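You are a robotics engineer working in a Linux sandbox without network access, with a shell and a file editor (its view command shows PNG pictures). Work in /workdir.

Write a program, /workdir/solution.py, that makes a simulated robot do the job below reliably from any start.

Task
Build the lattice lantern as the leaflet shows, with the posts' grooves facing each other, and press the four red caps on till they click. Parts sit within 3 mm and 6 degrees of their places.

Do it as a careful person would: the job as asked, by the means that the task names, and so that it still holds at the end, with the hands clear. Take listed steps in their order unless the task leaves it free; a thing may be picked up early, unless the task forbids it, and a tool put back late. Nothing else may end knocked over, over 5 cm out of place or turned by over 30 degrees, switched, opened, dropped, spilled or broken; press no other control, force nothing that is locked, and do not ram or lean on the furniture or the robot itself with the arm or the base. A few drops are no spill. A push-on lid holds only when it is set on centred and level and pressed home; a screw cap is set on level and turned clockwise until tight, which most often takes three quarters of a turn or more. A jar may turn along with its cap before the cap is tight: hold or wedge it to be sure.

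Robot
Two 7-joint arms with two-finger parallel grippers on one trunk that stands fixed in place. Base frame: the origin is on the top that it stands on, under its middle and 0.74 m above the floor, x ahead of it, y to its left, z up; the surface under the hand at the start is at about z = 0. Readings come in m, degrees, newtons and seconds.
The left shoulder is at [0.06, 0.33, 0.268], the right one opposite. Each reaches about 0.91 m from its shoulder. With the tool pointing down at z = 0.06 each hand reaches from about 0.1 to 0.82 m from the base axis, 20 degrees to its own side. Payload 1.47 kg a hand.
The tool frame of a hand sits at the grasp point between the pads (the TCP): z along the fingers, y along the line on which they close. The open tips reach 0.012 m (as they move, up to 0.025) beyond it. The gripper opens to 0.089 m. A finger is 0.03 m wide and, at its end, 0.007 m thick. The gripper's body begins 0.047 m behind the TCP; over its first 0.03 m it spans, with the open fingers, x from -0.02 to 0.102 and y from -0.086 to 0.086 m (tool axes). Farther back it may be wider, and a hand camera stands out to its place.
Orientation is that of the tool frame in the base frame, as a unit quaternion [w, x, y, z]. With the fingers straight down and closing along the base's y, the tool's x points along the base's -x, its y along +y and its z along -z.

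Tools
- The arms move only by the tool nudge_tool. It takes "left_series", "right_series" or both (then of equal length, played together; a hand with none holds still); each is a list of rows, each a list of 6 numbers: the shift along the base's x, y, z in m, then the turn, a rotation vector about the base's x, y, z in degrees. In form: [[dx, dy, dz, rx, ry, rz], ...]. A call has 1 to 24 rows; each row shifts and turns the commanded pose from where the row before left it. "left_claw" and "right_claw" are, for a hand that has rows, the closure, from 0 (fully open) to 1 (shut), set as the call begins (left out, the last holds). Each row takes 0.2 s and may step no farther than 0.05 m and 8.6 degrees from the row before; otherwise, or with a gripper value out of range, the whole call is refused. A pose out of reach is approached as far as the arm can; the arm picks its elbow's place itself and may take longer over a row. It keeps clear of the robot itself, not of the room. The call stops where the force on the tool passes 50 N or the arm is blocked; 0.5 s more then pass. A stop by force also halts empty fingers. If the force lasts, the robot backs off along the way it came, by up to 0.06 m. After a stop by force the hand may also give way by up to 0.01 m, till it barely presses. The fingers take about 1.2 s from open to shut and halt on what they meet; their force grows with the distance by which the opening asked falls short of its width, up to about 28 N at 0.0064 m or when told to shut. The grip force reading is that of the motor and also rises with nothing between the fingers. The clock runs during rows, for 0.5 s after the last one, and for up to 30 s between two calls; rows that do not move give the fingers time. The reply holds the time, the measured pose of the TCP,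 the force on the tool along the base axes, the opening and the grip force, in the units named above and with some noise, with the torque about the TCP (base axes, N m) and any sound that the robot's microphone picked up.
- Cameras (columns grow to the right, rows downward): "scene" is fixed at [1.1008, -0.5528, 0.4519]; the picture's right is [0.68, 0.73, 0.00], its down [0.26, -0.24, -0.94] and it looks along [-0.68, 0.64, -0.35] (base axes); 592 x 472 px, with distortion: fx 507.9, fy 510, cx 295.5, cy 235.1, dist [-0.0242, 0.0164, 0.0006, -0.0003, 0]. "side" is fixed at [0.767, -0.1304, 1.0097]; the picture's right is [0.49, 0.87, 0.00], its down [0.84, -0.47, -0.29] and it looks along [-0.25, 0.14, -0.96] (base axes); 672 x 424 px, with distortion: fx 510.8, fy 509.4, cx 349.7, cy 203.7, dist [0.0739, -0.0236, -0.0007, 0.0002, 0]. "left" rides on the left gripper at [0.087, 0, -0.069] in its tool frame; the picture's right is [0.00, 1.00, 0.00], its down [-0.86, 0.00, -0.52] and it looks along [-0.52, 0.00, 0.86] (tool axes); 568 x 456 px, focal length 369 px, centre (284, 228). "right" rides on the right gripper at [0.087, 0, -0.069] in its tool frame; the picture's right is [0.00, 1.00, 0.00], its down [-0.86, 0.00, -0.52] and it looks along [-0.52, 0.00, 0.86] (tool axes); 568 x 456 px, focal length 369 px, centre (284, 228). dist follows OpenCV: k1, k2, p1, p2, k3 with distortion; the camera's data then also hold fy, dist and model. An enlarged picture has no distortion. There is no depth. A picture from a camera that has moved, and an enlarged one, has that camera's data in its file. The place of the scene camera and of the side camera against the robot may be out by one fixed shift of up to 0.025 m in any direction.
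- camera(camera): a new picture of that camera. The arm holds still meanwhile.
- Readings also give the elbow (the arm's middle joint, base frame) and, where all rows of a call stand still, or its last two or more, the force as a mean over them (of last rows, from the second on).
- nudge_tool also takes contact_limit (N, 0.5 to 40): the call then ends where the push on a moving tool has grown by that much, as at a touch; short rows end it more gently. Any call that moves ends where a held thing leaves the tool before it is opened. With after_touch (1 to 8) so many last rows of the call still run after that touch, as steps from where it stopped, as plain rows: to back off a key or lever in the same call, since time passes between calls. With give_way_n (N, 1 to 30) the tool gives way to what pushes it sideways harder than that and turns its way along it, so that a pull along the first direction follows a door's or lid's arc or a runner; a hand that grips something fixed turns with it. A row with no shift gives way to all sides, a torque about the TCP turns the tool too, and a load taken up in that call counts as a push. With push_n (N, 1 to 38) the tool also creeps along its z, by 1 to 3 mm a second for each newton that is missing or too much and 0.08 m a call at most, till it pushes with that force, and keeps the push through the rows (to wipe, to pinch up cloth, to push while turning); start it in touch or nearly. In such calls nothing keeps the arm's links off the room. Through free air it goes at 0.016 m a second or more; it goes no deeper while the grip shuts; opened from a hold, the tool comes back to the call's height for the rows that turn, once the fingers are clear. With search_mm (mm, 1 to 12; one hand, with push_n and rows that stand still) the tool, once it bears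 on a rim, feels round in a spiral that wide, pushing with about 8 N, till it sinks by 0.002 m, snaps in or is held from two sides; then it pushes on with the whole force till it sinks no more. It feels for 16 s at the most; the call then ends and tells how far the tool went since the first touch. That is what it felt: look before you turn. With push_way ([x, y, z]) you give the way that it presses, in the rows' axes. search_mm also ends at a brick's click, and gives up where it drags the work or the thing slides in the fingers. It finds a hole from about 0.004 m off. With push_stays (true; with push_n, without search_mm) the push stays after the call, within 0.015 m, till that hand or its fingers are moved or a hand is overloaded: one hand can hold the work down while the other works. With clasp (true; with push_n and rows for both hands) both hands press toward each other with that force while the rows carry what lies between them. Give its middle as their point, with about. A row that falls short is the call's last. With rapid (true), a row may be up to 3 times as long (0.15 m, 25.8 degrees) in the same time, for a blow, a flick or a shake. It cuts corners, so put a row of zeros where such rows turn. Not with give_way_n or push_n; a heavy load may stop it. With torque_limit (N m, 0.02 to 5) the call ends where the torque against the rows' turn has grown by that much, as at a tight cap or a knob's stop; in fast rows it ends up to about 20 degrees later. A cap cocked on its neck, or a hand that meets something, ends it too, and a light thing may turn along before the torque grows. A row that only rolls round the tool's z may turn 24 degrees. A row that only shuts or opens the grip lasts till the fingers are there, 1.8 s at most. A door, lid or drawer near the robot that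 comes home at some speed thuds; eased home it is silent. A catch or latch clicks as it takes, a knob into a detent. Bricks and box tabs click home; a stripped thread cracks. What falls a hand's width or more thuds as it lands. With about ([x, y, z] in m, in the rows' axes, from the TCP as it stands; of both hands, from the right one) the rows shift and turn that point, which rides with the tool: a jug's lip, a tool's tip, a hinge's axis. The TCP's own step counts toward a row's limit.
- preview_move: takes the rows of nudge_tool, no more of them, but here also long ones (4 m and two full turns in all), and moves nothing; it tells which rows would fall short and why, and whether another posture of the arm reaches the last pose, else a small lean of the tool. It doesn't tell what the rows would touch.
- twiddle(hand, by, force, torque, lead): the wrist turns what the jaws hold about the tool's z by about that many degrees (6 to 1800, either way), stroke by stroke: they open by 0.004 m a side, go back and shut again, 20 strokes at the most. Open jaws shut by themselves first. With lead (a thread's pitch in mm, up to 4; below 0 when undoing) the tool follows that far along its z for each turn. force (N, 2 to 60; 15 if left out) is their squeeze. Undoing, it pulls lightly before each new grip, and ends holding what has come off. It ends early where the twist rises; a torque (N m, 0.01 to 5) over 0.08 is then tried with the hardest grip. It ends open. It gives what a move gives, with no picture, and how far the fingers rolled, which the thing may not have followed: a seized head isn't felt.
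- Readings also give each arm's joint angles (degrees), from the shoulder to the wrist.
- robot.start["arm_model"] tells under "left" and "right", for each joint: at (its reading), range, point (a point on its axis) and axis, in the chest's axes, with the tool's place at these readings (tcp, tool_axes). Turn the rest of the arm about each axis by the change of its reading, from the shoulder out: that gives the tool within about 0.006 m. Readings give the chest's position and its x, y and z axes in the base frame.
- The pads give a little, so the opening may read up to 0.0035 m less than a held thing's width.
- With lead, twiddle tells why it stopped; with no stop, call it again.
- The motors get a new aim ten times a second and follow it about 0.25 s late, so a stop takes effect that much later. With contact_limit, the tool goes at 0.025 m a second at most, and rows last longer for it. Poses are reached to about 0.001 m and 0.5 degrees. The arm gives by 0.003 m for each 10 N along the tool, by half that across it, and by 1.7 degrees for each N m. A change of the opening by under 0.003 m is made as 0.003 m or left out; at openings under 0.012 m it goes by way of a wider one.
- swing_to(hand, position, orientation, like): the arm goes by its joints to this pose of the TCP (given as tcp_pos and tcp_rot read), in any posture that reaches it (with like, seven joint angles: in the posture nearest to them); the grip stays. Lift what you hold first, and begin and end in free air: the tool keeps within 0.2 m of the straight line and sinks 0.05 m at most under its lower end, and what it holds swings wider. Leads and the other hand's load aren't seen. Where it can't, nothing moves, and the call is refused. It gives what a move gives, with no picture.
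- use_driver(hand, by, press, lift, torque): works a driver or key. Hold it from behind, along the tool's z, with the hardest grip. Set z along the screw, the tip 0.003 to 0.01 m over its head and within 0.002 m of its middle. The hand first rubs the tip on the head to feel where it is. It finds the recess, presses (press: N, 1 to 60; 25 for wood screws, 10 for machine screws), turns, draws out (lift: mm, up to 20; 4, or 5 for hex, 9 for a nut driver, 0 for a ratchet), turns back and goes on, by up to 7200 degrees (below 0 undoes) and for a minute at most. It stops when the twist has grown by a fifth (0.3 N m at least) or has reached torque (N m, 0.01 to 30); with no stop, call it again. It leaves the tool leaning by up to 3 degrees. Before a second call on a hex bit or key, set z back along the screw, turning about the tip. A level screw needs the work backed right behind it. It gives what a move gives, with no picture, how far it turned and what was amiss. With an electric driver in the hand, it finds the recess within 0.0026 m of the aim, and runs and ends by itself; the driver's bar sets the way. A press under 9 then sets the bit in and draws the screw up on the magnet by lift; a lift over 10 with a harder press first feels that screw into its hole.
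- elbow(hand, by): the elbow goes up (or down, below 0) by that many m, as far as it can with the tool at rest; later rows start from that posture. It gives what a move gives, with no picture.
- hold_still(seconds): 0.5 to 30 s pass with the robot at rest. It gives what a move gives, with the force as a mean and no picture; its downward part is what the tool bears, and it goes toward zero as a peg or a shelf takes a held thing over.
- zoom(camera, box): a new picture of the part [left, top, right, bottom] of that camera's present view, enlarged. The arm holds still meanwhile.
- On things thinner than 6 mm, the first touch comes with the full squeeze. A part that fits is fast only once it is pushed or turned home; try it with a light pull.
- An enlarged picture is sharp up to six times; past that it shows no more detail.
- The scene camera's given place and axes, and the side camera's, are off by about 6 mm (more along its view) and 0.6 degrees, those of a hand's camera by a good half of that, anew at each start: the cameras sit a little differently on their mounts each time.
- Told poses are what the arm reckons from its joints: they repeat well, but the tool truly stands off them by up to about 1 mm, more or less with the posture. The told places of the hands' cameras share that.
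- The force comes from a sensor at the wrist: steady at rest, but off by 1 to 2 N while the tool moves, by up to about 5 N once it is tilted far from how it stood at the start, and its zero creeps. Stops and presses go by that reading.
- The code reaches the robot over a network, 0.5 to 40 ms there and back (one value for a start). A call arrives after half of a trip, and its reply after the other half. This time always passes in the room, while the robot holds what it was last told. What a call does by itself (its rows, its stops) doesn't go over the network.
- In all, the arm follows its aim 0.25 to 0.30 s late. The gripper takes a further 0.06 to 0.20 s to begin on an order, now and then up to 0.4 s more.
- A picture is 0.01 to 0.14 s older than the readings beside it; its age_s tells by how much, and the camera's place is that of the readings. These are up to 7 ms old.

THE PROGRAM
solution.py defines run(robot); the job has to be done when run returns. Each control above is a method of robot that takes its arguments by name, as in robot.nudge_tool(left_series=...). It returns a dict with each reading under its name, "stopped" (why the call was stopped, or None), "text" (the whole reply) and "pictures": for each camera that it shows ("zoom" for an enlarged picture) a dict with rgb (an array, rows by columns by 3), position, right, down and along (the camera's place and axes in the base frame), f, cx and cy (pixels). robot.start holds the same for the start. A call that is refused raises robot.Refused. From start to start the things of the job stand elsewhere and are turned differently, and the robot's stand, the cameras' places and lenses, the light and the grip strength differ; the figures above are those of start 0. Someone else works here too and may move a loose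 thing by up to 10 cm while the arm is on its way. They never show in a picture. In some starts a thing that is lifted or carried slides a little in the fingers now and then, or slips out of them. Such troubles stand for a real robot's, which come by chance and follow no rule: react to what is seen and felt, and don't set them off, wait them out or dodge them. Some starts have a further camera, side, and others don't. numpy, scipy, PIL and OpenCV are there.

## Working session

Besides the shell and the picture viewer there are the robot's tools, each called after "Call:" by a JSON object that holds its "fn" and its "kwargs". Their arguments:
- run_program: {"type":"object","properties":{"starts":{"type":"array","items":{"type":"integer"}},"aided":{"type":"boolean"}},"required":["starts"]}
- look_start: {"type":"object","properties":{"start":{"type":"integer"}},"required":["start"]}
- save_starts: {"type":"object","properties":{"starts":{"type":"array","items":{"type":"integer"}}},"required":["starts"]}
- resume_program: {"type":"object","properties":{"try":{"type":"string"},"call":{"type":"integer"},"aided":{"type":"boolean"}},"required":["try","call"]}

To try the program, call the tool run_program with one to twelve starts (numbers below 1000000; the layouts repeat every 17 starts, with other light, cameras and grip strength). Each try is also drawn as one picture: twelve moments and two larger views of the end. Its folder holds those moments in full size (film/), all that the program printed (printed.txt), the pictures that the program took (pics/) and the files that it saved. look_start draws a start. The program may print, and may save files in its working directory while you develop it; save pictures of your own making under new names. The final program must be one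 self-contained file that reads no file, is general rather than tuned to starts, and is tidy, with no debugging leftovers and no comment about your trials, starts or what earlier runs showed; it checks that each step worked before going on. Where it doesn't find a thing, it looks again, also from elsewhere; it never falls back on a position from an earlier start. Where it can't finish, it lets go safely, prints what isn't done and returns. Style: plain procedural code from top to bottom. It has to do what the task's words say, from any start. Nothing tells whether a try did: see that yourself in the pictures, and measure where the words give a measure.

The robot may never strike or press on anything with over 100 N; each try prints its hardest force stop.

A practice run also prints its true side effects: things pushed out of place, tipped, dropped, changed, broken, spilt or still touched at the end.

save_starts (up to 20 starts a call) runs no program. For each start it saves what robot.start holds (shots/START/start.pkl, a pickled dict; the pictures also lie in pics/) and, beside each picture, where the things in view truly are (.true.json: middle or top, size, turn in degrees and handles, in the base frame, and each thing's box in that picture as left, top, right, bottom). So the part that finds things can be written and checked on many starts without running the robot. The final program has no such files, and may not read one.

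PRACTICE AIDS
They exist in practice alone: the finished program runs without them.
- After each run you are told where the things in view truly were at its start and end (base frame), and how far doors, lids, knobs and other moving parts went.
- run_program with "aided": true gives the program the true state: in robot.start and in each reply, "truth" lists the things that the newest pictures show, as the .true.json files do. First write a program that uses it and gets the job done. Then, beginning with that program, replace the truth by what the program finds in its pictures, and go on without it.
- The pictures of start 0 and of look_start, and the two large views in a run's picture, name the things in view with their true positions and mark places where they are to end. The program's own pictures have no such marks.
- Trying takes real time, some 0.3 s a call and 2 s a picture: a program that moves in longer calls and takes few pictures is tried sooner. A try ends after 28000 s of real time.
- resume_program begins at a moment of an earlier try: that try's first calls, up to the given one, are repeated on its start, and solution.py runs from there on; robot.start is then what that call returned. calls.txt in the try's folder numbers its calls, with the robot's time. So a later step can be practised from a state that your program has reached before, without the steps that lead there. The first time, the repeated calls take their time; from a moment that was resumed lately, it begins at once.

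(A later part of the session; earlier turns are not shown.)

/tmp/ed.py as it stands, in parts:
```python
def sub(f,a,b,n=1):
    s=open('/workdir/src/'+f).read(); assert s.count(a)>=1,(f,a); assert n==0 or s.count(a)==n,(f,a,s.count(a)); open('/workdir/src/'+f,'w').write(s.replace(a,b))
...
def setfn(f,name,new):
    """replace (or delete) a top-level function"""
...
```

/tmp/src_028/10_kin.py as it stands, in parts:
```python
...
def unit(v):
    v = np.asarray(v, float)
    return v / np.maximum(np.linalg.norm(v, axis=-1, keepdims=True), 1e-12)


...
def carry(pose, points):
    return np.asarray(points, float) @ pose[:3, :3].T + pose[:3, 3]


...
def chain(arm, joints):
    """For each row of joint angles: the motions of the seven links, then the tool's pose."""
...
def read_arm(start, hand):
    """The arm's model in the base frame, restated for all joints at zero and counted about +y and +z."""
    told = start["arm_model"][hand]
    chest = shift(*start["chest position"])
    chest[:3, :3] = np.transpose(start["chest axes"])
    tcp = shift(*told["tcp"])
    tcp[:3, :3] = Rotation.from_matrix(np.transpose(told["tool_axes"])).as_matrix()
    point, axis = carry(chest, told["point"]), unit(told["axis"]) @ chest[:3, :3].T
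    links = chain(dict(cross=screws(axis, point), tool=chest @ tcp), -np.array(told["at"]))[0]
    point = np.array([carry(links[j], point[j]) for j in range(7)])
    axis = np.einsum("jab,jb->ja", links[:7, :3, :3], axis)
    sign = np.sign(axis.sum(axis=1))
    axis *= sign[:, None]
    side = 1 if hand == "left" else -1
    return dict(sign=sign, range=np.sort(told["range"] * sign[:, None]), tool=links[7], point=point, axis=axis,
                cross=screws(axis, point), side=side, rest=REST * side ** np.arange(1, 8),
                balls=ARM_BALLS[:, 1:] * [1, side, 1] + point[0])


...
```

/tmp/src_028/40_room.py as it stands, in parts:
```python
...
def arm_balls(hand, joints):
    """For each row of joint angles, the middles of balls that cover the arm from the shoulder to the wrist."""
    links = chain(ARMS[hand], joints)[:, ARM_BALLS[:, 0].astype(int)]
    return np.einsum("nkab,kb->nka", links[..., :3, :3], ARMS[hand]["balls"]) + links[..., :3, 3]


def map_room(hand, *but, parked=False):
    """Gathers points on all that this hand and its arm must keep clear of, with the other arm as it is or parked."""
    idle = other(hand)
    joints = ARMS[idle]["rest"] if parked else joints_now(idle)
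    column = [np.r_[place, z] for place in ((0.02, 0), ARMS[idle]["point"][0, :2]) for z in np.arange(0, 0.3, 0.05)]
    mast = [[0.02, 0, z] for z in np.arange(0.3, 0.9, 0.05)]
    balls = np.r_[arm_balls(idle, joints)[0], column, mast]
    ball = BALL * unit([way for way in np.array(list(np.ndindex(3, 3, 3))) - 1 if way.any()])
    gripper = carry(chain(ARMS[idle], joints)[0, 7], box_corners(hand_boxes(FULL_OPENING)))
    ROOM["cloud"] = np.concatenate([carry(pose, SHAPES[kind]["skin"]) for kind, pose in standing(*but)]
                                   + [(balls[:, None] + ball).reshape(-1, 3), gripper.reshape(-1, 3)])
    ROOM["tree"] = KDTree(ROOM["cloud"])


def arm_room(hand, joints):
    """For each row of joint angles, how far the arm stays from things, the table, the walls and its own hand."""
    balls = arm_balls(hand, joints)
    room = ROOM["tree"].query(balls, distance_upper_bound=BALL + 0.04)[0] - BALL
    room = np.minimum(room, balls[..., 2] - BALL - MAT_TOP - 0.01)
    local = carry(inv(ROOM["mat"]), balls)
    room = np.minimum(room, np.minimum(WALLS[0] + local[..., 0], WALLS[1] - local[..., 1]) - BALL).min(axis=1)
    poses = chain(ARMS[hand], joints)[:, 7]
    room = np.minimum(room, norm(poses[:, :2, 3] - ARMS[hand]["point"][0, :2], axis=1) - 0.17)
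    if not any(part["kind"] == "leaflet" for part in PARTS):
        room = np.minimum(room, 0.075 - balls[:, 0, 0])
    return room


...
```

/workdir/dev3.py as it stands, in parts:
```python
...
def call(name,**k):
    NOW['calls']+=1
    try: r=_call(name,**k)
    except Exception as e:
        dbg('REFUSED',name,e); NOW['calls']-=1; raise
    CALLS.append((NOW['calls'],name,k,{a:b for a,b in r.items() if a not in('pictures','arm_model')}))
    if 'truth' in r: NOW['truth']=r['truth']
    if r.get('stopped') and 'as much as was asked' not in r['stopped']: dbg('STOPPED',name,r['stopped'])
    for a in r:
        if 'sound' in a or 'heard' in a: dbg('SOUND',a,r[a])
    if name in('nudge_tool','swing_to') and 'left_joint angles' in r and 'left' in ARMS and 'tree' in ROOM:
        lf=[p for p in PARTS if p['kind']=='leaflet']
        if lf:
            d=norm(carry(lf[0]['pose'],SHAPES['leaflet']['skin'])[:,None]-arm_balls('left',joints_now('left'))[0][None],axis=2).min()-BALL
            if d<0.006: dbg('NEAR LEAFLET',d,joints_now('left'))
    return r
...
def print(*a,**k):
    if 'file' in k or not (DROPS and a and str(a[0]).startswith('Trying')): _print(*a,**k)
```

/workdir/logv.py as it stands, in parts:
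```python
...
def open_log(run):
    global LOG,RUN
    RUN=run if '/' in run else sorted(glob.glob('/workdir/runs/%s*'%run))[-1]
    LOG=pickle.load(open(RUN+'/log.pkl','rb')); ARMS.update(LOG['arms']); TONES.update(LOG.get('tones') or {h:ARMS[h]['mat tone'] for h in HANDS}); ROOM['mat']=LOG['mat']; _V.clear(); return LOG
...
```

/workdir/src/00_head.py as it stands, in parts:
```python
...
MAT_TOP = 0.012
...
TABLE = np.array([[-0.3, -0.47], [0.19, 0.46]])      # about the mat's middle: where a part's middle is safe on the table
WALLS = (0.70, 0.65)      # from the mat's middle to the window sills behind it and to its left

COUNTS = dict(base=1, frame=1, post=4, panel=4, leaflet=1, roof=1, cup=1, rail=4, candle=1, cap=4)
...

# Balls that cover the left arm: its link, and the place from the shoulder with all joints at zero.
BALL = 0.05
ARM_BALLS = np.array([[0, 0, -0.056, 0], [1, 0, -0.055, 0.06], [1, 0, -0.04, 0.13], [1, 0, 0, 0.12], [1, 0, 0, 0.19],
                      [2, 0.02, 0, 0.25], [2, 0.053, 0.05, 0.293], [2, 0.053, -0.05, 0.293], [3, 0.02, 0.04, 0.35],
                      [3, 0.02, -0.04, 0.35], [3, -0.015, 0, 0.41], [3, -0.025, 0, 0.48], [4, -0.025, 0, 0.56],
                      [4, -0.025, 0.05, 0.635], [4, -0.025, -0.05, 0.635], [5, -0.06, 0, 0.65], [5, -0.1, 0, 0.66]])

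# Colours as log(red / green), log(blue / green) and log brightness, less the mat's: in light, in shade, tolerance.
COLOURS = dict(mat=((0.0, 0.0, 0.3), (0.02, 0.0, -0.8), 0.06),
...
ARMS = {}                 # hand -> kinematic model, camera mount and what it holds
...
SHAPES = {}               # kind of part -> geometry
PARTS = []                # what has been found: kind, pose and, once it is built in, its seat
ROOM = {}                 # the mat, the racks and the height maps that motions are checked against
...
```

View /workdir/v/a.png

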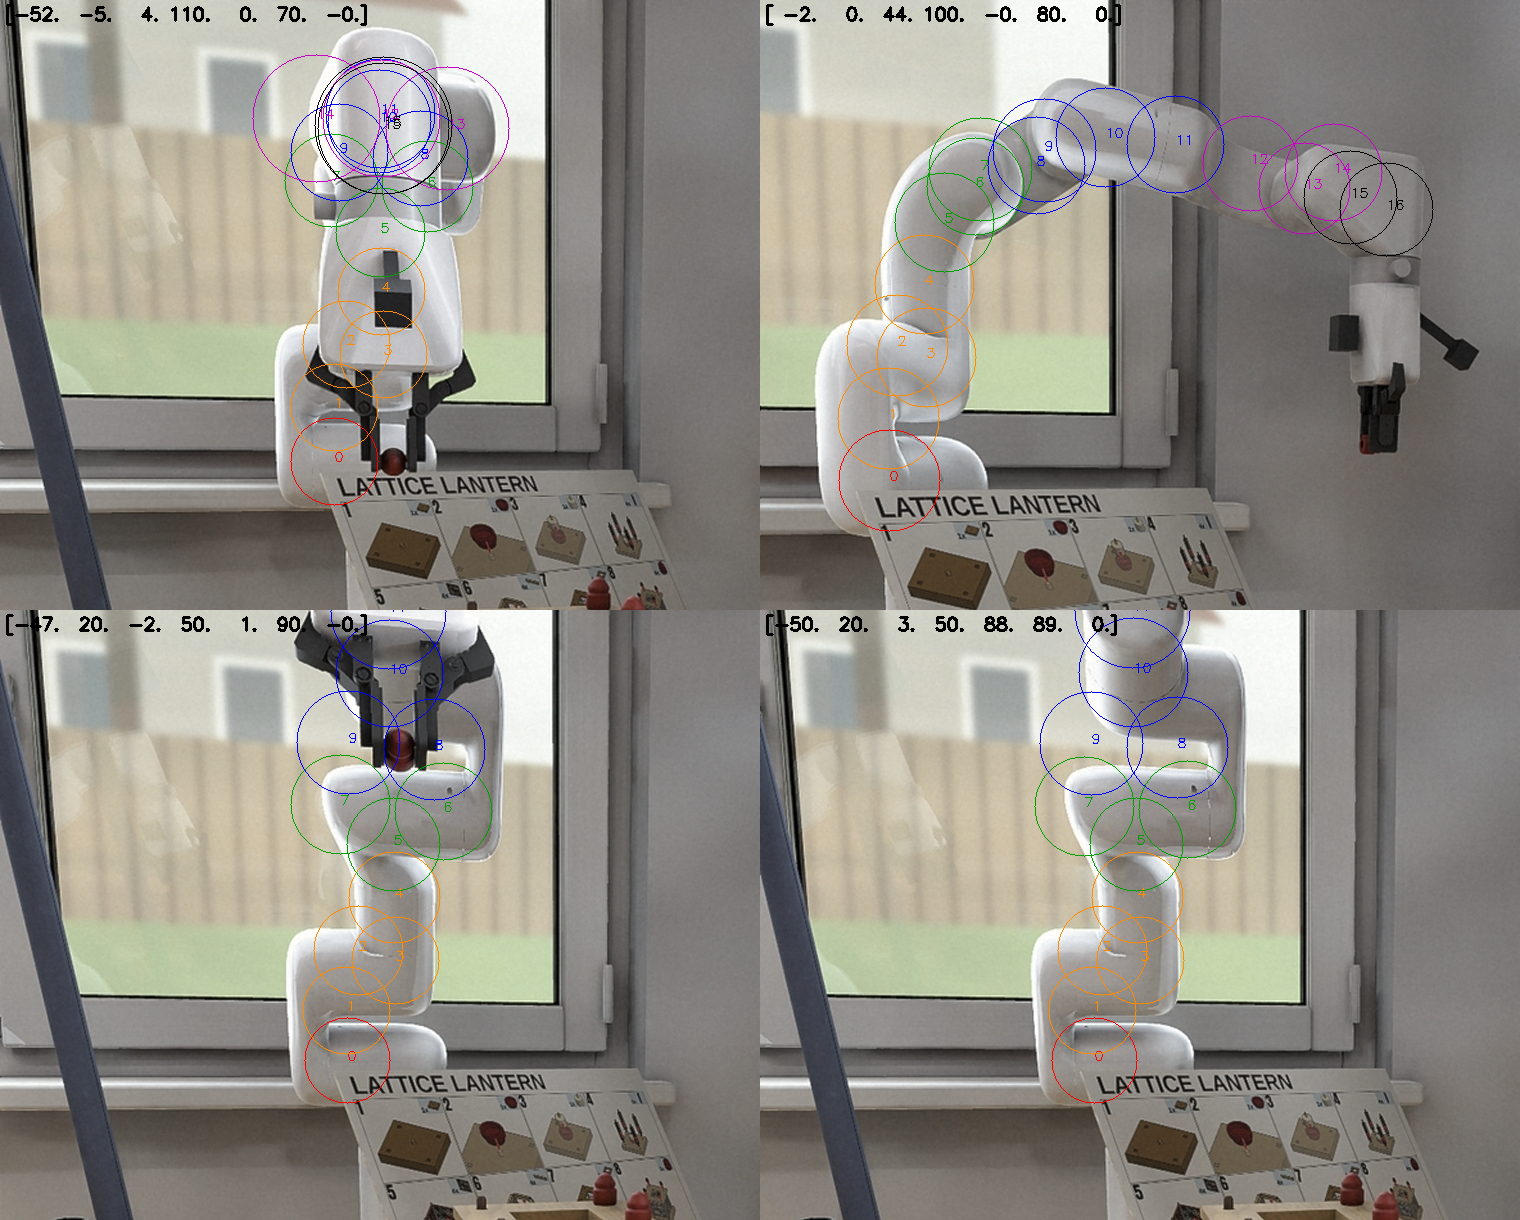

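```bash
cd /workdir && grep -n 'BALL\|WALLS\|"balls"\|arm_balls' src/*.py dev3.py | cut -c1-170; cat > /tmp/e2.py <<'E'
exec(open('/tmp/ed.py').read())
s=open('/workdir/src/00_head.py').read(); a=s.index('# Balls that cover the left arm'); b=s.index('# Colours as log')
s=s[:a]+'''# Rods that cover the left arm, in mm: the link, the radius, and the ends from the shoulder with all joints at zero.
ARM_RODS = [(0, 50, (0, -65, 0), (0, 10, 0)), (1, 29, (21, -97, -16), (21, -97, 124)), (1, 29, (-21, -97, -16), (-21, -97, 124)),
            (1, 48, (0, -70, 110), (0, -35, 110)), (1, 48, (0, 0, 105), (0, 0, 190)), (2, 48, (8, -10, 225), (25, -20, 260)),
            (2, 50, (53, -35, 293), (53, 75, 293)), (3, 50, (27, 75, 329), (-25, 75, 400)), (3, 50, (-25, 0, 385), (-25, 0, 560)),
            (4, 50, (-25, -35, 635), (-25, 50, 635)), (5, 50, (-60, 0, 650), (-100, 0, 660))]
BALLS = np.array([(link, radius / 1000, *place / 1000) for link, radius, start, end in ARM_RODS
                  for place in np.linspace(start, end, int(norm(np.subtract(end, start)) / radius) + 2)])

'''+s[b:]
open('/workdir/src/00_head.py','w').write(s)
sub('00_head.py','''WALLS = (0.70, 0.65)      # from the mat's middle to the window sills behind it and to its left
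''','''WALLS = (0.70, 0.65)      # from the mat's middle to the window behind it and to the wall on its left
SILL = (0.61, 0.24)       # from the mat's middle to the sill of that window, and the sill's height
''')
sub('10_kin.py','balls=ARM_BALLS[:, 1:] * [1, side, 1] + point[0]','balls=BALLS[:, 2:] * [1, side, 1] + point[0]')
sub('40_room.py','[:, ARM_BALLS[:, 0].astype(int)]','[:, BALLS[:, 0].astype(int)]')
sub('40_room.py','''    balls = np.r_[arm_balls(idle, joints)[0], column, mast]
    ball = BALL * unit([way for way in np.array(list(np.ndindex(3, 3, 3))) - 1 if way.any()])
''','''    ball = unit([way for way in np.array(list(np.ndindex(3, 3, 3))) - 1 if way.any()])
    balls = np.r_[arm_balls(idle, joints)[0][:, None] + BALLS[:, 1, None, None] * ball, np.r_[column, mast][:, None] + 0.05 * ball]
''')
sub('40_room.py','[(balls[:, None] + ball).reshape(-1, 3), gripper','[balls.reshape(-1, 3), gripper')
setfn('40_room.py','arm_room','''def arm_room(hand, joints):
    """For each row of joint angles, how far the arm stays from things, the table, the walls and its own hand."""
    balls, tcp = arm_balls(hand, joints), chain(ARMS[hand], joints)[:, 7, :3, 3]
    x, y, z = np.moveaxis(carry(inv(ROOM["mat"]), balls), 2, 0)
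    rooms = [ROOM["tree"].query(balls, distance_upper_bound=0.09)[0], z - MAT_TOP - 0.01, WALLS[0] + x, WALLS[1] - y,
             np.hypot(np.maximum(SILL[0] + x, 0), np.maximum(z - SILL[1], 0))]
    x, y, _ = carry(inv(ROOM["mat"]), tcp).T
    rooms = [(np.min(rooms, axis=0) - BALLS[:, 1]).min(axis=1), SILL[0] + x - 0.08, WALLS[1] - y - 0.08,
             norm(tcp[:, :2] - ARMS[hand]["point"][0, :2], axis=1) - 0.17]
    if not any(part["kind"] == "leaflet" for part in PARTS):
        rooms.append(0.078 - balls[:, 0, 0])
    return np.min(rooms, axis=0)
''')
E
python /tmp/e2.py; sed -i "s/d=norm(carry(lf\[0\]\['pose'\],SHAPES\['leaflet'\]\['skin'\])\[:,None\]-arm_balls('left',joints_now('left'))\[0\]\[None\],axis=2).min()-BALL/d=(norm(carry(lf[0]['pose'],SHAPES['leaflet']['skin'])[:,None]-arm_balls('left',joints_now('left'))[0][None],axis=2)-BALLS[:,1]).min()/" dev3.py; grep -n BALL dev3.py
cat > /tmp/t26.py <<'E'
exec(open('/workdir/logv.py').read())
print(len(BALLS))
for r in sorted(glob.glob('/workdir/runs/02[0-8]*/log.pkl')):
    L=open_log(r[:-8]); lf=[p for p in L['parts'] if p['kind']=='leaflet'][0]; T=KDTree(carry(lf['pose'],SHAPES['leaflet']['skin'])); s=int(r[:-8].split('start')[1]); out=[]
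    for hand,mir in (('left',1),('right',-1),('right',1)):
        ARMS[hand]['balls']=BALLS[:,2:]*[1,mir,1]+ARMS[hand]['point'][0]
        C=[c for c in L['calls'] if hand+'_joint angles' in c[3]]; Q=np.array([c[3][hand+'_joint angles'] for c in C])*ARMS[hand]['sign']
        B=arm_balls(hand,Q); D=T.query(B)[0]-BALLS[:,1]; x,y,z=np.moveaxis(carry(inv(ROOM['mat']),B),2,0)
        S=(np.hypot(np.maximum(SILL[0]+x,0),np.maximum(z-SILL[1],0))-BALLS[:,1]).min(1); W=(WALLS[0]+x-BALLS[:,1]).min()
        d=D.min(1); hit=np.array([('the %s upper arm leant'%hand) in c[3]['text'] for c in C]); i=np.where(hit,1,d).argmin()
        out.append('%s%+d %4d(b%d,c%d)'%(hand[0],mir,d[i]*1e3,D[i].argmin(),C[i][0])+(' sill %d wall %d'%(S[~hit].min()*1e3,W*1e3) if hand=='left' and s%17==13 else '')+''.join(' HIT%d:%d/%d(b%d)'%(C[i][0],d[i]*1e3,S[i]*1e3,D[i].argmin()) for i in np.flatnonzero(hit)))
    print(s%17,r[14:-8],*out)
E
python /tmp/t26.py | sort -n
```

```text
src/00_head.py:32:WALLS = (0.70, 0.65)      # from the mat's middle to the window sills behind it and to its left
src/00_head.py:71:BALL = 0.05
src/00_head.py:72:ARM_BALLS = np.array([[0, 0, -0.056, 0], [1, 0, -0.055, 0.06], [1, 0, -0.04, 0.13], [1, 0, 0, 0.12], [1, 0, 0, 0.19],
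src/10_kin.py:89:                balls=ARM_BALLS[:, 1:] * [1, side, 1] + point[0])
src/40_room.py:24:def arm_balls(hand, joints):
src/40_room.py:26:    links = chain(ARMS[hand], joints)[:, ARM_BALLS[:, 0].astype(int)]
src/40_room.py:27:    return np.einsum("nkab,kb->nka", links[..., :3, :3], ARMS[hand]["balls"]) + links[..., :3, 3]
src/40_room.py:36:    balls = np.r_[arm_balls(idle, joints)[0], column, mast]
src/40_room.py:37:    ball = BALL * unit([way for way in np.array(list(np.ndindex(3, 3, 3))) - 1 if way.any()])
src/40_room.py:46:    balls = arm_balls(hand, joints)
src/40_room.py:47:    room = ROOM["tree"].query(balls, distance_upper_bound=BALL + 0.04)[0] - BALL
src/40_room.py:48:    room = np.minimum(room, balls[..., 2] - BALL - MAT_TOP - 0.01)
src/40_room.py:50:    room = np.minimum(room, np.minimum(WALLS[0] + local[..., 0], WALLS[1] - local[..., 1]) - BALL).min(axis=1)
dev3.py:33:            d=norm(carry(lf[0]['pose'],SHAPES['leaflet']['skin'])[:,None]-arm_balls('left',joints_now('left'))[0][None],axis=2).min()-BALL
33:            d=(norm(carry(lf[0]['pose'],SHAPES['leaflet']['skin'])[:,None]-arm_balls('left',joints_now('left'))[0][None],axis=2)-BALLS[:,1]).min()
0 020_start34 l+1    7(b5,c903) r-1   -2(b5,c1191) r+1   14(b36,c765)
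0 022_start51 l+1   15(b4,c112) r-1    4(b3,c237) r+1   51(b17,c36)
0 023_start51 l+1   11(b6,c595) r-1    0(b4,c1512) r+1   43(b17,c513)
0 024_start68 l+1   13(b3,c419) r-1    0(b3,c575) r+1   33(b17,c550)
0 026_start68 l+1    7(b5,c1605) r-1   -5(b5,c1823) r+1   15(b36,c2164)
0 028_start102 l+1    6(b5,c929) r-1   -5(b5,c1173) r+1   16(b36,c699)
1 020_start35 l+1    6(b5,c1043) r-1   12(b8,c924) r+1   58(b17,c605)
1 027_start86 l+1   16(b17,c794) r-1   30(b3,c426) r+1   59(b17,c397)
2 021_start36 l+1   16(b5,c1083) r-1   28(b5,c1240) r+1   60(b17,c556)
2 022_start53 l+1    1(b3,c808) r-1   27(b5,c410) r+1   59(b17,c674)
2 024_start70 l+1    0(b3,c628) r-1   27(b5,c87) r+1   59(b17,c723)
2 026_start70 l+1    0(b3,c1113) r-1    0(b18,c1209) r+1   -6(b25,c1209)
2 028_start104 l+1    4(b5,c1166) r-1   29(b5,c87) r+1   60(b17,c453)
3 021_start37 l+1   20(b5,c1137) r-1    7(b7,c875) r+1   30(b36,c782)
3 027_start88 l+1    6(b3,c820) r-1   22(b3,c766) r+1   54(b17,c411)
3 028_start105 l+1    8(b5,c1016) r-1    8(b7,c905) r+1   26(b36,c808)
4 021_start38 l+1   27(b0,c830) r-1   28(b5,c135) r+1   99(b2,c838)
4 024_start72 l+1    4(b3,c505) r-1   28(b5,c137) r+1   61(b17,c682)
4 026_start72 l+1    5(b3,c1713) r-1    1(b7,c667) r+1   27(b36,c1121)
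4 028_start106 l+1   12(b5,c1260) r-1    7(b7,c1178) r+1   59(b36,c1123)
5 020_start39 l+1    3(b5,c995) r-1    6(b5,c910) r+1   24(b36,c781)
5 022_start56 l+1  -13(b3,c559) r-1    6(b5,c427) r+1   13(b36,c817)
5 028_start107 l+1  -14(b5,c1228) r-1    8(b5,c1089) r+1   23(b36,c695)
6 020_start40 l+1   22(b16,c947) r-1   28(b5,c1018) r+1   40(b36,c773)
6 021_start57 l+1   20(b17,c835) r-1   29(b5,c1145) r+1   36(b36,c677)
7 021_start41 l+1   16(b7,c1469) r-1    6(b0,c41) r+1    7(b17,c1406)
7 023_start58 l+1   30(b3,c212) r-1   12(b0,c310) r+1   37(b2,c310)
7 028_start109 l+1   27(b6,c860) r-1    8(b0,c48) r+1   27(b17,c944)
8 020_start42 l+1  -12(b3,c284) r-1    1(b6,c349) r+1   49(b17,c735)
8 021_start59 l+1    7(b5,c1099) r-1    9(b6,c144) r+1   40(b17,c1118)
8 028_start110 l+1    0(b5,c1005) r-1    1(b6,c203) r+1   49(b17,c491)
9 021_start43 l+1   12(b6,c1127) r-1   -8(b3,c26) r+1   25(b17,c564)
9 027_start94 l+1   15(b3,c638) r-1  -11(b3,c679) r+1   24(b17,c363)
10 020_start44 l+1    9(b5,c1022) r-1    6(b5,c929) r+1   47(b17,c602)
10 028_start112 l+1    9(b5,c1064) r-1   10(b5,c1008) r+1   47(b17,c478)
11 021_start45 l+1   -1(b5,c975) r-1    0(b5,c1250) r+1   22(b17,c829)
11 022_start62 l+1    0(b3,c364) r-1   -2(b4,c126) r+1   66(b2,c125)
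11 023_start62 l+1    0(b3,c205) r-1   -1(b4,c374) r+1   34(b17,c561)
12 021_start46 l+1    0(b3,c640) r-1   75(b7,c1510) r+1   73(b36,c600)
12 028_start114 l+1    9(b3,c1) r-1   71(b8,c892) r+1   75(b36,c804)
13 020_start47 l+1    0(b18,c1020) sill 13 wall -26 HIT944:-2/53(b18) HIT945:21/52(b18) r-1   77(b38,c1153) r+1   77(b38,c1153)
13 021_start64 l+1  -13(b35,c1173) sill 15 wall -23 r-1  145(b34,c110) r+1  135(b36,c110)
13 024_start81 l+1   -5(b8,c861) sill 1 wall -26 r-1  153(b34,c116) r+1  142(b36,c116)
13 026_start81 l+1   -6(b8,c654) sill 14 wall -24 r-1   26(b34,c713) r+1   11(b36,c713)
13 028_start115 l+1   -1(b19,c1309) sill 17 wall -25 HIT1056:7/48(b8) HIT1061:4/48(b8) HIT1210:103/-1(b34) HIT1211:102/-1(b34) HIT1212:106/16(b34) HIT1312:-11/50(b19) HIT1313:21/50(b18) r-1   32(b38,c948) r+1   32(b38,c948)
14 021_start48 l+1    4(b5,c878) r-1  -10(b5,c1068) r+1   12(b36,c784)
15 020_start49 l+1    1(b5,c1049) r-1   45(b8,c78) r+1   67(b18,c324)
15 023_start66 l+1   -5(b3,c306) r-1   44(b8,c78) r+1   46(b19,c1241)
15 027_start83 l+1  -20(b4,c412) r-1   82(b8,c35) r+1   85(b25,c649)
15 028_start117 l+1    0(b5,c1185) r-1   45(b8,c78) r+1   89(b18,c111)
16 021_start50 l+1    6(b3,c1) r-1  109(b8,c87) r+1  117(b25,c108)
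16 028_start118 l+1    4(b5,c1186) HIT1249:-1/107(b7) HIT1250:-1/107(b7) HIT1251:2/107(b7) HIT1252:2/107(b7) HIT1254:0/107(b7) HIT1255:0/107(b7) HIT1258:0/107(b7) HIT1259:7/107(b6) r-1  127(b8,c36) r+1  126(b25,c334)
39
```

```bash
cd /workdir && ls && wc -l src/*.py && cat src/00_head.py src/10_kin.py && cat /tmp/t26.py
```

```text
__pycache__
build.sh
dev2.py
dev3.py
devlib.py
ends.py
final.sh
logv.py
mont.py
mounts007.pkl
off.py
pics
rect.py
runs
shots
simplan.py
solution.py
src
start0
story.sh
v
    96 src/00_head.py
   133 src/10_kin.py
   157 src/20_shapes.py
   161 src/30_fit.py
   275 src/35_detect.py
   152 src/40_room.py
   133 src/50_move.py
   228 src/55_look.py
   350 src/60_plan.py
   181 src/65_measure.py
   252 src/70_steps.py
   115 src/80_run.py
  2233 total
"""Builds the lattice lantern of the leaflet with two arms and their hand cameras.

Each part is found by its colour, measured by fitting its edges to two close pictures, gripped, measured again in
the hand, felt into its seat and checked there. Poses are 4 x 4 matrices in the base frame; lengths are in metres
and angles in degrees unless said otherwise.
"""
from contextlib import contextmanager, suppress
from itertools import dropwhile, product, takewhile

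import cv2
import numpy as np
from numpy.linalg import inv, norm
from scipy.ndimage import maximum_filter, uniform_filter
from scipy.optimize import least_squares, linear_sum_assignment
from scipy.spatial import ConvexHull, KDTree
from scipy.spatial.transform import Rotation

HANDS = ("left", "right")
ELBOW_BENT = 44           # joint 4 stays above this; with the arm straighter, the elbow wanders
FULL_OPENING = 0.0888
REST = np.array([-33, -33, 30, 80, 16, 105, -10])      # of the left arm; the right one is its mirror image
BACK = 0.09               # the hand looks at a part from this far behind its grip
HOVER = 0.055             # a held part waits this far above its seat's mouth
SAG = 0.025               # a held part may have slid down this far in the fingers
RELEASE = 0.006           # the fingers open by at least this much to let go
RUN_UP = 0.005            # fingers that are to push a part come down this far behind it
DETOUR = 20               # what laying a part down on the way costs in a plan
STIFFNESS = 3300          # newtons for each metre that the arm gives
MAT_TOP = 0.012
MAT_HALF = np.array([0.165, 0.4])
TABLE = np.array([[-0.3, -0.47], [0.19, 0.46]])      # about the mat's middle: where a part's middle is safe on the table
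WALLS = (0.70, 0.65)      # from the mat's middle to the window behind it and to the wall on its left
SILL = (0.61, 0.24)       # from the mat's middle to the sill of that window, and the sill's height

COUNTS = dict(base=1, frame=1, post=4, panel=4, leaflet=1, roof=1, cup=1, rail=4, candle=1, cap=4)
ROUND = ("cup", "candle", "cap")
LEANING = (4, 4, 5, 20, 20, 12)     # how far off (mm, degrees) a part may be that leans on something
SURE, LIKELY = 0.5, 1.2             # the costs up to which a fit to the pictures is trusted, and believed

# How a part is shifted (x, y) and turned when it lands on its seat's rim, in units of the seat's play. Each is also
# tried the opposite way. One row for each new measurement.
TRIALS = [[(0, 1, 0), (1, 0, 0)], [(0, 1, 1), (0, 1, -1), (0, 2, 0)], [(1, 1, 0), (1, -1, 0), (0, 0, 1)],
          [(2, 0, 0), (0, 2, 1), (0, 2, -1)]]

# The leaflet's steps. For each: the first seat in the base's frame (the others are quarter turns of it), how deep the
# seat is, how far the part may drop into it, the turn that leaves the part as it was, and what it is fitted to.
STEPS = dict(cup=dict(at=(0, 0, 0.026), depth=0.008, play=0.0012, drop=0.004, same=30, host="base"),
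             candle=dict(at=(0, 0, 0.039), depth=0.011, play=0.0015, drop=0.008, same=30, host="cup"),
             post=dict(at=(-0.054, -0.054, 0.026), depth=0.019, play=0.0012, drop=0, same=360, host="base"),
             panel=dict(at=(0, -0.054, 0.026), depth=0.118, play=0.0007, drop=0.032, same=180, host="post"),
             rail=dict(at=(0, -0.054, 0.123), depth=0.021, play=0.0007, drop=0.012, same=180, host="post"),
             frame=dict(at=(0, 0, 0.144), depth=0.021, play=0.0015, drop=0, same=90, host="post"),
             cap=dict(at=(-0.054, -0.054, 0.154), depth=0.011, play=0.0012, drop=0.006, same=15, host="post"),
             roof=dict(at=(0, 0, 0.146), depth=0.008, play=0.002, drop=0, same=90, host="frame"))

# Where parts are gripped, in mm: the axis that the fingers close along (r: any radius), the width there, the point
# between the pads, how far the tips reach past that point, how far to a side the pads may sit, and the grip's cost.
GRIPS = dict(cup=[("r", 50.8, (0, 0, 18), (12, 7), (0,), 0), ("r", 50.8, (0, 0, 14), (5,), (10, -10), 3)],
             candle=[("r", 38, (0, 0, 25), (10, 6), (0,), 0)],
             post=[(axis, 20, (0, 0, z), (14, 8, 0, -4), (0,), (92 - z) / 15) for z in (92, 59, 26) for axis in "xy"],
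             panel=[("y", 6, (0, 0, 86), (24, 11), (0,), 0)],
             rail=[("y", 12.8, (x, 0, 12), (9, 6), (0,), abs(x) / 40) for x in (0, 24, -24)]
             + [("z", 20, (x, 0, 10), (4.4, 1), (0,), abs(x) / 40) for x in (0, 24, -24)],
             frame=[("y", 42, (0, 55, 5), (3.3,), (0,), 0)],
             cap=[("r", 20.4, (0, 0, 8), (8, 5), (0, 10, -10), 0)],
             roof=[("r", 20.8, (0, 0, 36), (9,), (0,), 0)])

STAR = np.r_[np.eye(3), -np.eye(3)]
TOLD_MOUNT = np.array([[0, -0.8559, -0.5171, 0.087], [1, 0, 0, 0], [0, -0.5171, 0.8559, -0.069], [0, 0, 0, 1]])

# Rods that cover the left arm, in mm: the link, the radius, and the ends from the shoulder with all joints at zero.
ARM_RODS = [(0, 50, (0, -65, 0), (0, 10, 0)), (1, 29, (21, -97, -16), (21, -97, 124)), (1, 29, (-21, -97, -16), (-21, -97, 124)),
            (1, 48, (0, -70, 110), (0, -35, 110)), (1, 48, (0, 0, 105), (0, 0, 190)), (2, 48, (8, -10, 225), (25, -20, 260)),
            (2, 50, (53, -35, 293), (53, 75, 293)), (3, 50, (27, 75, 329), (-25, 75, 400)), (3, 50, (-25, 0, 385), (-25, 0, 560)),
            (4, 50, (-25, -35, 635), (-25, 50, 635)), (5, 50, (-60, 0, 650), (-100, 0, 660))]
BALLS = np.array([(link, radius / 1000, *place / 1000) for link, radius, start, end in ARM_RODS
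                  for place in np.linspace(start, end, int(norm(np.subtract(end, start)) / radius) + 2)])

# Colours as log(red / green), log(blue / green) and log brightness, less the mat's: in light, in shade, tolerance.
COLOURS = dict(mat=((0.0, 0.0, 0.3), (0.02, 0.0, -0.8), 0.06),
               white=((0.17, 0.01, 1.0), (0.135, -0.04, -0.2), 0.045),
               maple=((0.18, -0.05, 1.0), (0.225, -0.165, -0.1), 0.058),
               oak=((0.285, -0.23, 0.6), (0.33, -0.33, -0.6), 0.06),
               walnut=((0.28, -0.04, -0.1), (0.44, -0.19, -1.3), 0.08),
               cherry=((0.51, -0.25, 0.3), (0.59, -0.36, -0.9), 0.09),
               lattice=((0.16, 0.0, 0.6), (0.47, -0.19, -0.2), 0.06),
               red=((0.7, -0.02, 0.1), (1.15, -0.14, -1.2), 0.17))

ARMS = {}                 # hand -> kinematic model, camera mount and what it holds
TONES = {}                # camera -> the mat's colour as it sees it
SHAPES = {}               # kind of part -> geometry
PARTS = []                # what has been found: kind, pose and, once it is built in, its seat
ROOM = {}                 # the mat, the racks and the height maps that motions are checked against
NOW = {}                  # the robot and its newest readings


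# ---------------------------------------------------------------- poses (4 x 4 matrices, metres, degrees)

def unit(v):
    v = np.asarray(v, float)
    return v / np.maximum(np.linalg.norm(v, axis=-1, keepdims=True), 1e-12)


def shift(x=0.0, y=0.0, z=0.0):
    pose = np.eye(4)
    pose[:3, 3] = x, y, z
    return pose


def turn(axis, degrees):
    pose = np.eye(4)
    axis = np.eye(3)["xyz".index(axis)] if isinstance(axis, str) else unit(axis)
    pose[:3, :3] = Rotation.from_rotvec(axis * np.radians(degrees)).as_matrix()
    return pose


def twist(step):
    """The pose that shifts by step[:3] and turns by the rotation vector step[3:] (radians)."""
    pose = shift(*step[:3])
    pose[:3, :3] = Rotation.from_rotvec(step[3:]).as_matrix()
    return pose


def untwist(pose):
    return np.r_[pose[:3, 3], Rotation.from_matrix(pose[:3, :3]).as_rotvec()]


def carry(pose, points):
    return np.asarray(points, float) @ pose[:3, :3].T + pose[:3, 3]


def gap(a, b):
    """Distance and angle between two poses."""
    step = untwist(inv(a) @ b)
    return norm(step[:3]), np.degrees(norm(step[3:]))


def heading(pose):
    return np.degrees(np.arctan2(pose[1, 0], pose[0, 0]))


def pointing(yaw, pitch=0.0):
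    """Fingers down and the camera looking towards yaw; a pitch above 0 lifts the camera over the fingers."""
    return turn("z", yaw) @ turn("y", 180 + pitch)


# ---------------------------------------------------------------- the arms' kinematics

def chain(arm, joints):
    """For each row of joint angles: the motions of the seven links, then the tool's pose."""
    angles = np.radians(np.atleast_2d(joints))
    links = np.empty((len(angles), 8, 4, 4))
    pose = np.eye(4)
    for j, cross in enumerate(arm["cross"]):
        a = angles[:, j, None, None]
        pose = pose @ (np.eye(4) + np.sin(a) * cross + (1 - np.cos(a)) * (cross @ cross))
        links[:, j] = pose
    links[:, 7] = pose @ arm["tool"]
    return links


def screws(axis, point):
    cross = np.zeros((7, 4, 4))
    cross[:, :3, :3] = np.cross(np.eye(3), axis[:, None])
    cross[:, :3, 3] = np.cross(point, axis)
    return cross


def read_arm(start, hand):
    """The arm's model in the base frame, restated for all joints at zero and counted about +y and +z."""
    told = start["arm_model"][hand]
    chest = shift(*start["chest position"])
    chest[:3, :3] = np.transpose(start["chest axes"])
    tcp = shift(*told["tcp"])
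    tcp[:3, :3] = Rotation.from_matrix(np.transpose(told["tool_axes"])).as_matrix()
    point, axis = carry(chest, told["point"]), unit(told["axis"]) @ chest[:3, :3].T
    links = chain(dict(cross=screws(axis, point), tool=chest @ tcp), -np.array(told["at"]))[0]
    point = np.array([carry(links[j], point[j]) for j in range(7)])
    axis = np.einsum("jab,jb->ja", links[:7, :3, :3], axis)
    sign = np.sign(axis.sum(axis=1))
    axis *= sign[:, None]
    side = 1 if hand == "left" else -1
    return dict(sign=sign, range=np.sort(told["range"] * sign[:, None]), tool=links[7], point=point, axis=axis,
                cross=screws(axis, point), side=side, rest=REST * side ** np.arange(1, 8),
                balls=BALLS[:, 2:] * [1, side, 1] + point[0])


def first_guess(hand, poses, roll, wrist_side):
    """Elbow-up joint angles for each tool pose, with the upper arm rolled and the wrist bent to one side."""
    arm = ARMS[hand]
    wrist = poses[:, :3, 3] - 0.25 * poses[:, :3, 2] - arm["point"][0]
    joints = np.tile([0.0, 10, roll, 100, 0, 0, 0], (len(poses), 1))
    joints[:, 0] = np.degrees(np.arctan2(wrist[:, 1], wrist[:, 0])) - 0.8 * roll
    rest = np.swapaxes(chain(arm, joints)[:, 3, :3, :3], 1, 2) @ poses[:, :3, :3] @ arm["tool"][:3, :3].T
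    joints[:, 4] = np.degrees(np.arctan2(wrist_side * rest[:, 1, 2], wrist_side * rest[:, 0, 2]))
    joints[:, 5] = np.degrees(np.arccos(np.clip(rest[:, 2, 2], -1, 1))) * wrist_side
    joints[:, 6] = np.degrees(np.arctan2(wrist_side * rest[:, 2, 1], -wrist_side * rest[:, 2, 0]))
    return (solve_arm(hand, poses, joints)[0] + 180) % 360 - 180


def solve_arm(hand, poses, guess):
    """Joint angles near a guess for each tool pose, and the degrees left to the nearest limit (below 0: no reach)."""
    arm = ARMS[hand]
    poses = np.reshape(poses, (-1, 4, 4))
    joints = np.array(np.broadcast_to(guess, (len(poses), 7)), float)
    free = [0, 1, 3, 4, 5, 6]
    unsolved = np.arange(len(poses))
    for _ in range(16):
        links = chain(arm, joints[unsolved])
        reached, goal = links[:, 7], poses[unsolved]
        error = np.c_[goal[:, :3, 3] - reached[:, :3, 3],
                      0.3 * Rotation.from_matrix(goal[:, :3, :3] @ np.swapaxes(reached[:, :3, :3], 1, 2)).as_rotvec()]
        far = norm(error, axis=1) > 1e-4
        unsolved, links, error = unsolved[far], links[far], error[far]
        if not len(unsolved):
            break
        axes = np.einsum("njab,jb->nja", links[:, :7, :3, :3], arm["axis"])
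        points = np.einsum("njab,jb->nja", links[:, :7, :3, :3], arm["point"]) + links[:, :7, :3, 3]
        slopes = np.concatenate([np.cross(axes, links[:, 7:, :3, 3] - points), 0.3 * axes], axis=2)[:, free]
        step = np.linalg.solve(slopes @ np.swapaxes(slopes, 1, 2) + 1e-4 * np.eye(6), slopes @ error[..., None])[..., 0]
        step *= np.minimum(1, 0.35 / np.abs(step).max(axis=1, keepdims=True))
        joints[np.ix_(unsolved, free)] += np.degrees(step)
    spare = np.minimum(joints - arm["range"][:, 0], arm["range"][:, 1] - joints).min(axis=1) - 8
    spare = np.min([spare, joints[:, 1] + 60, joints[:, 3] - ELBOW_BENT, 160 - joints[:, 3],
                    np.abs(joints[:, 5]) - 12], axis=0)
    spare[unsolved] = -1
    return joints, spare


exec(open('/workdir/logv.py').read())
print(len(BALLS))
for r in sorted(glob.glob('/workdir/runs/02[0-8]*/log.pkl')):
    L=open_log(r[:-8]); lf=[p for p in L['parts'] if p['kind']=='leaflet'][0]; T=KDTree(carry(lf['pose'],SHAPES['leaflet']['skin'])); s=int(r[:-8].split('start')[1]); out=[]
    for hand,mir in (('left',1),('right',-1),('right',1)):
        ARMS[hand]['balls']=BALLS[:,2:]*[1,mir,1]+ARMS[hand]['point'][0]
        C=[c for c in L['calls'] if hand+'_joint angles' in c[3]]; Q=np.array([c[3][hand+'_joint angles'] for c in C])*ARMS[hand]['sign']
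        B=arm_balls(hand,Q); D=T.query(B)[0]-BALLS[:,1]; x,y,z=np.moveaxis(carry(inv(ROOM['mat']),B),2,0)
        S=(np.hypot(np.maximum(SILL[0]+x,0),np.maximum(z-SILL[1],0))-BALLS[:,1]).min(1); W=(WALLS[0]+x-BALLS[:,1]).min()
        d=D.min(1); hit=np.array([('the %s upper arm leant'%hand) in c[3]['text'] for c in C]); i=np.where(hit,1,d).argmin()
        out.append('%s%+d %4d(b%d,c%d)'%(hand[0],mir,d[i]*1e3,D[i].argmin(),C[i][0])+(' sill %d wall %d'%(S[~hit].min()*1e3,W*1e3) if hand=='left' and s%17==13 else '')+''.join(' HIT%d:%d/%d(b%d)'%(C[i][0],d[i]*1e3,S[i]*1e3,D[i].argmin()) for i in np.flatnonzero(hit)))
    print(s%17,r[14:-8],*out)
```

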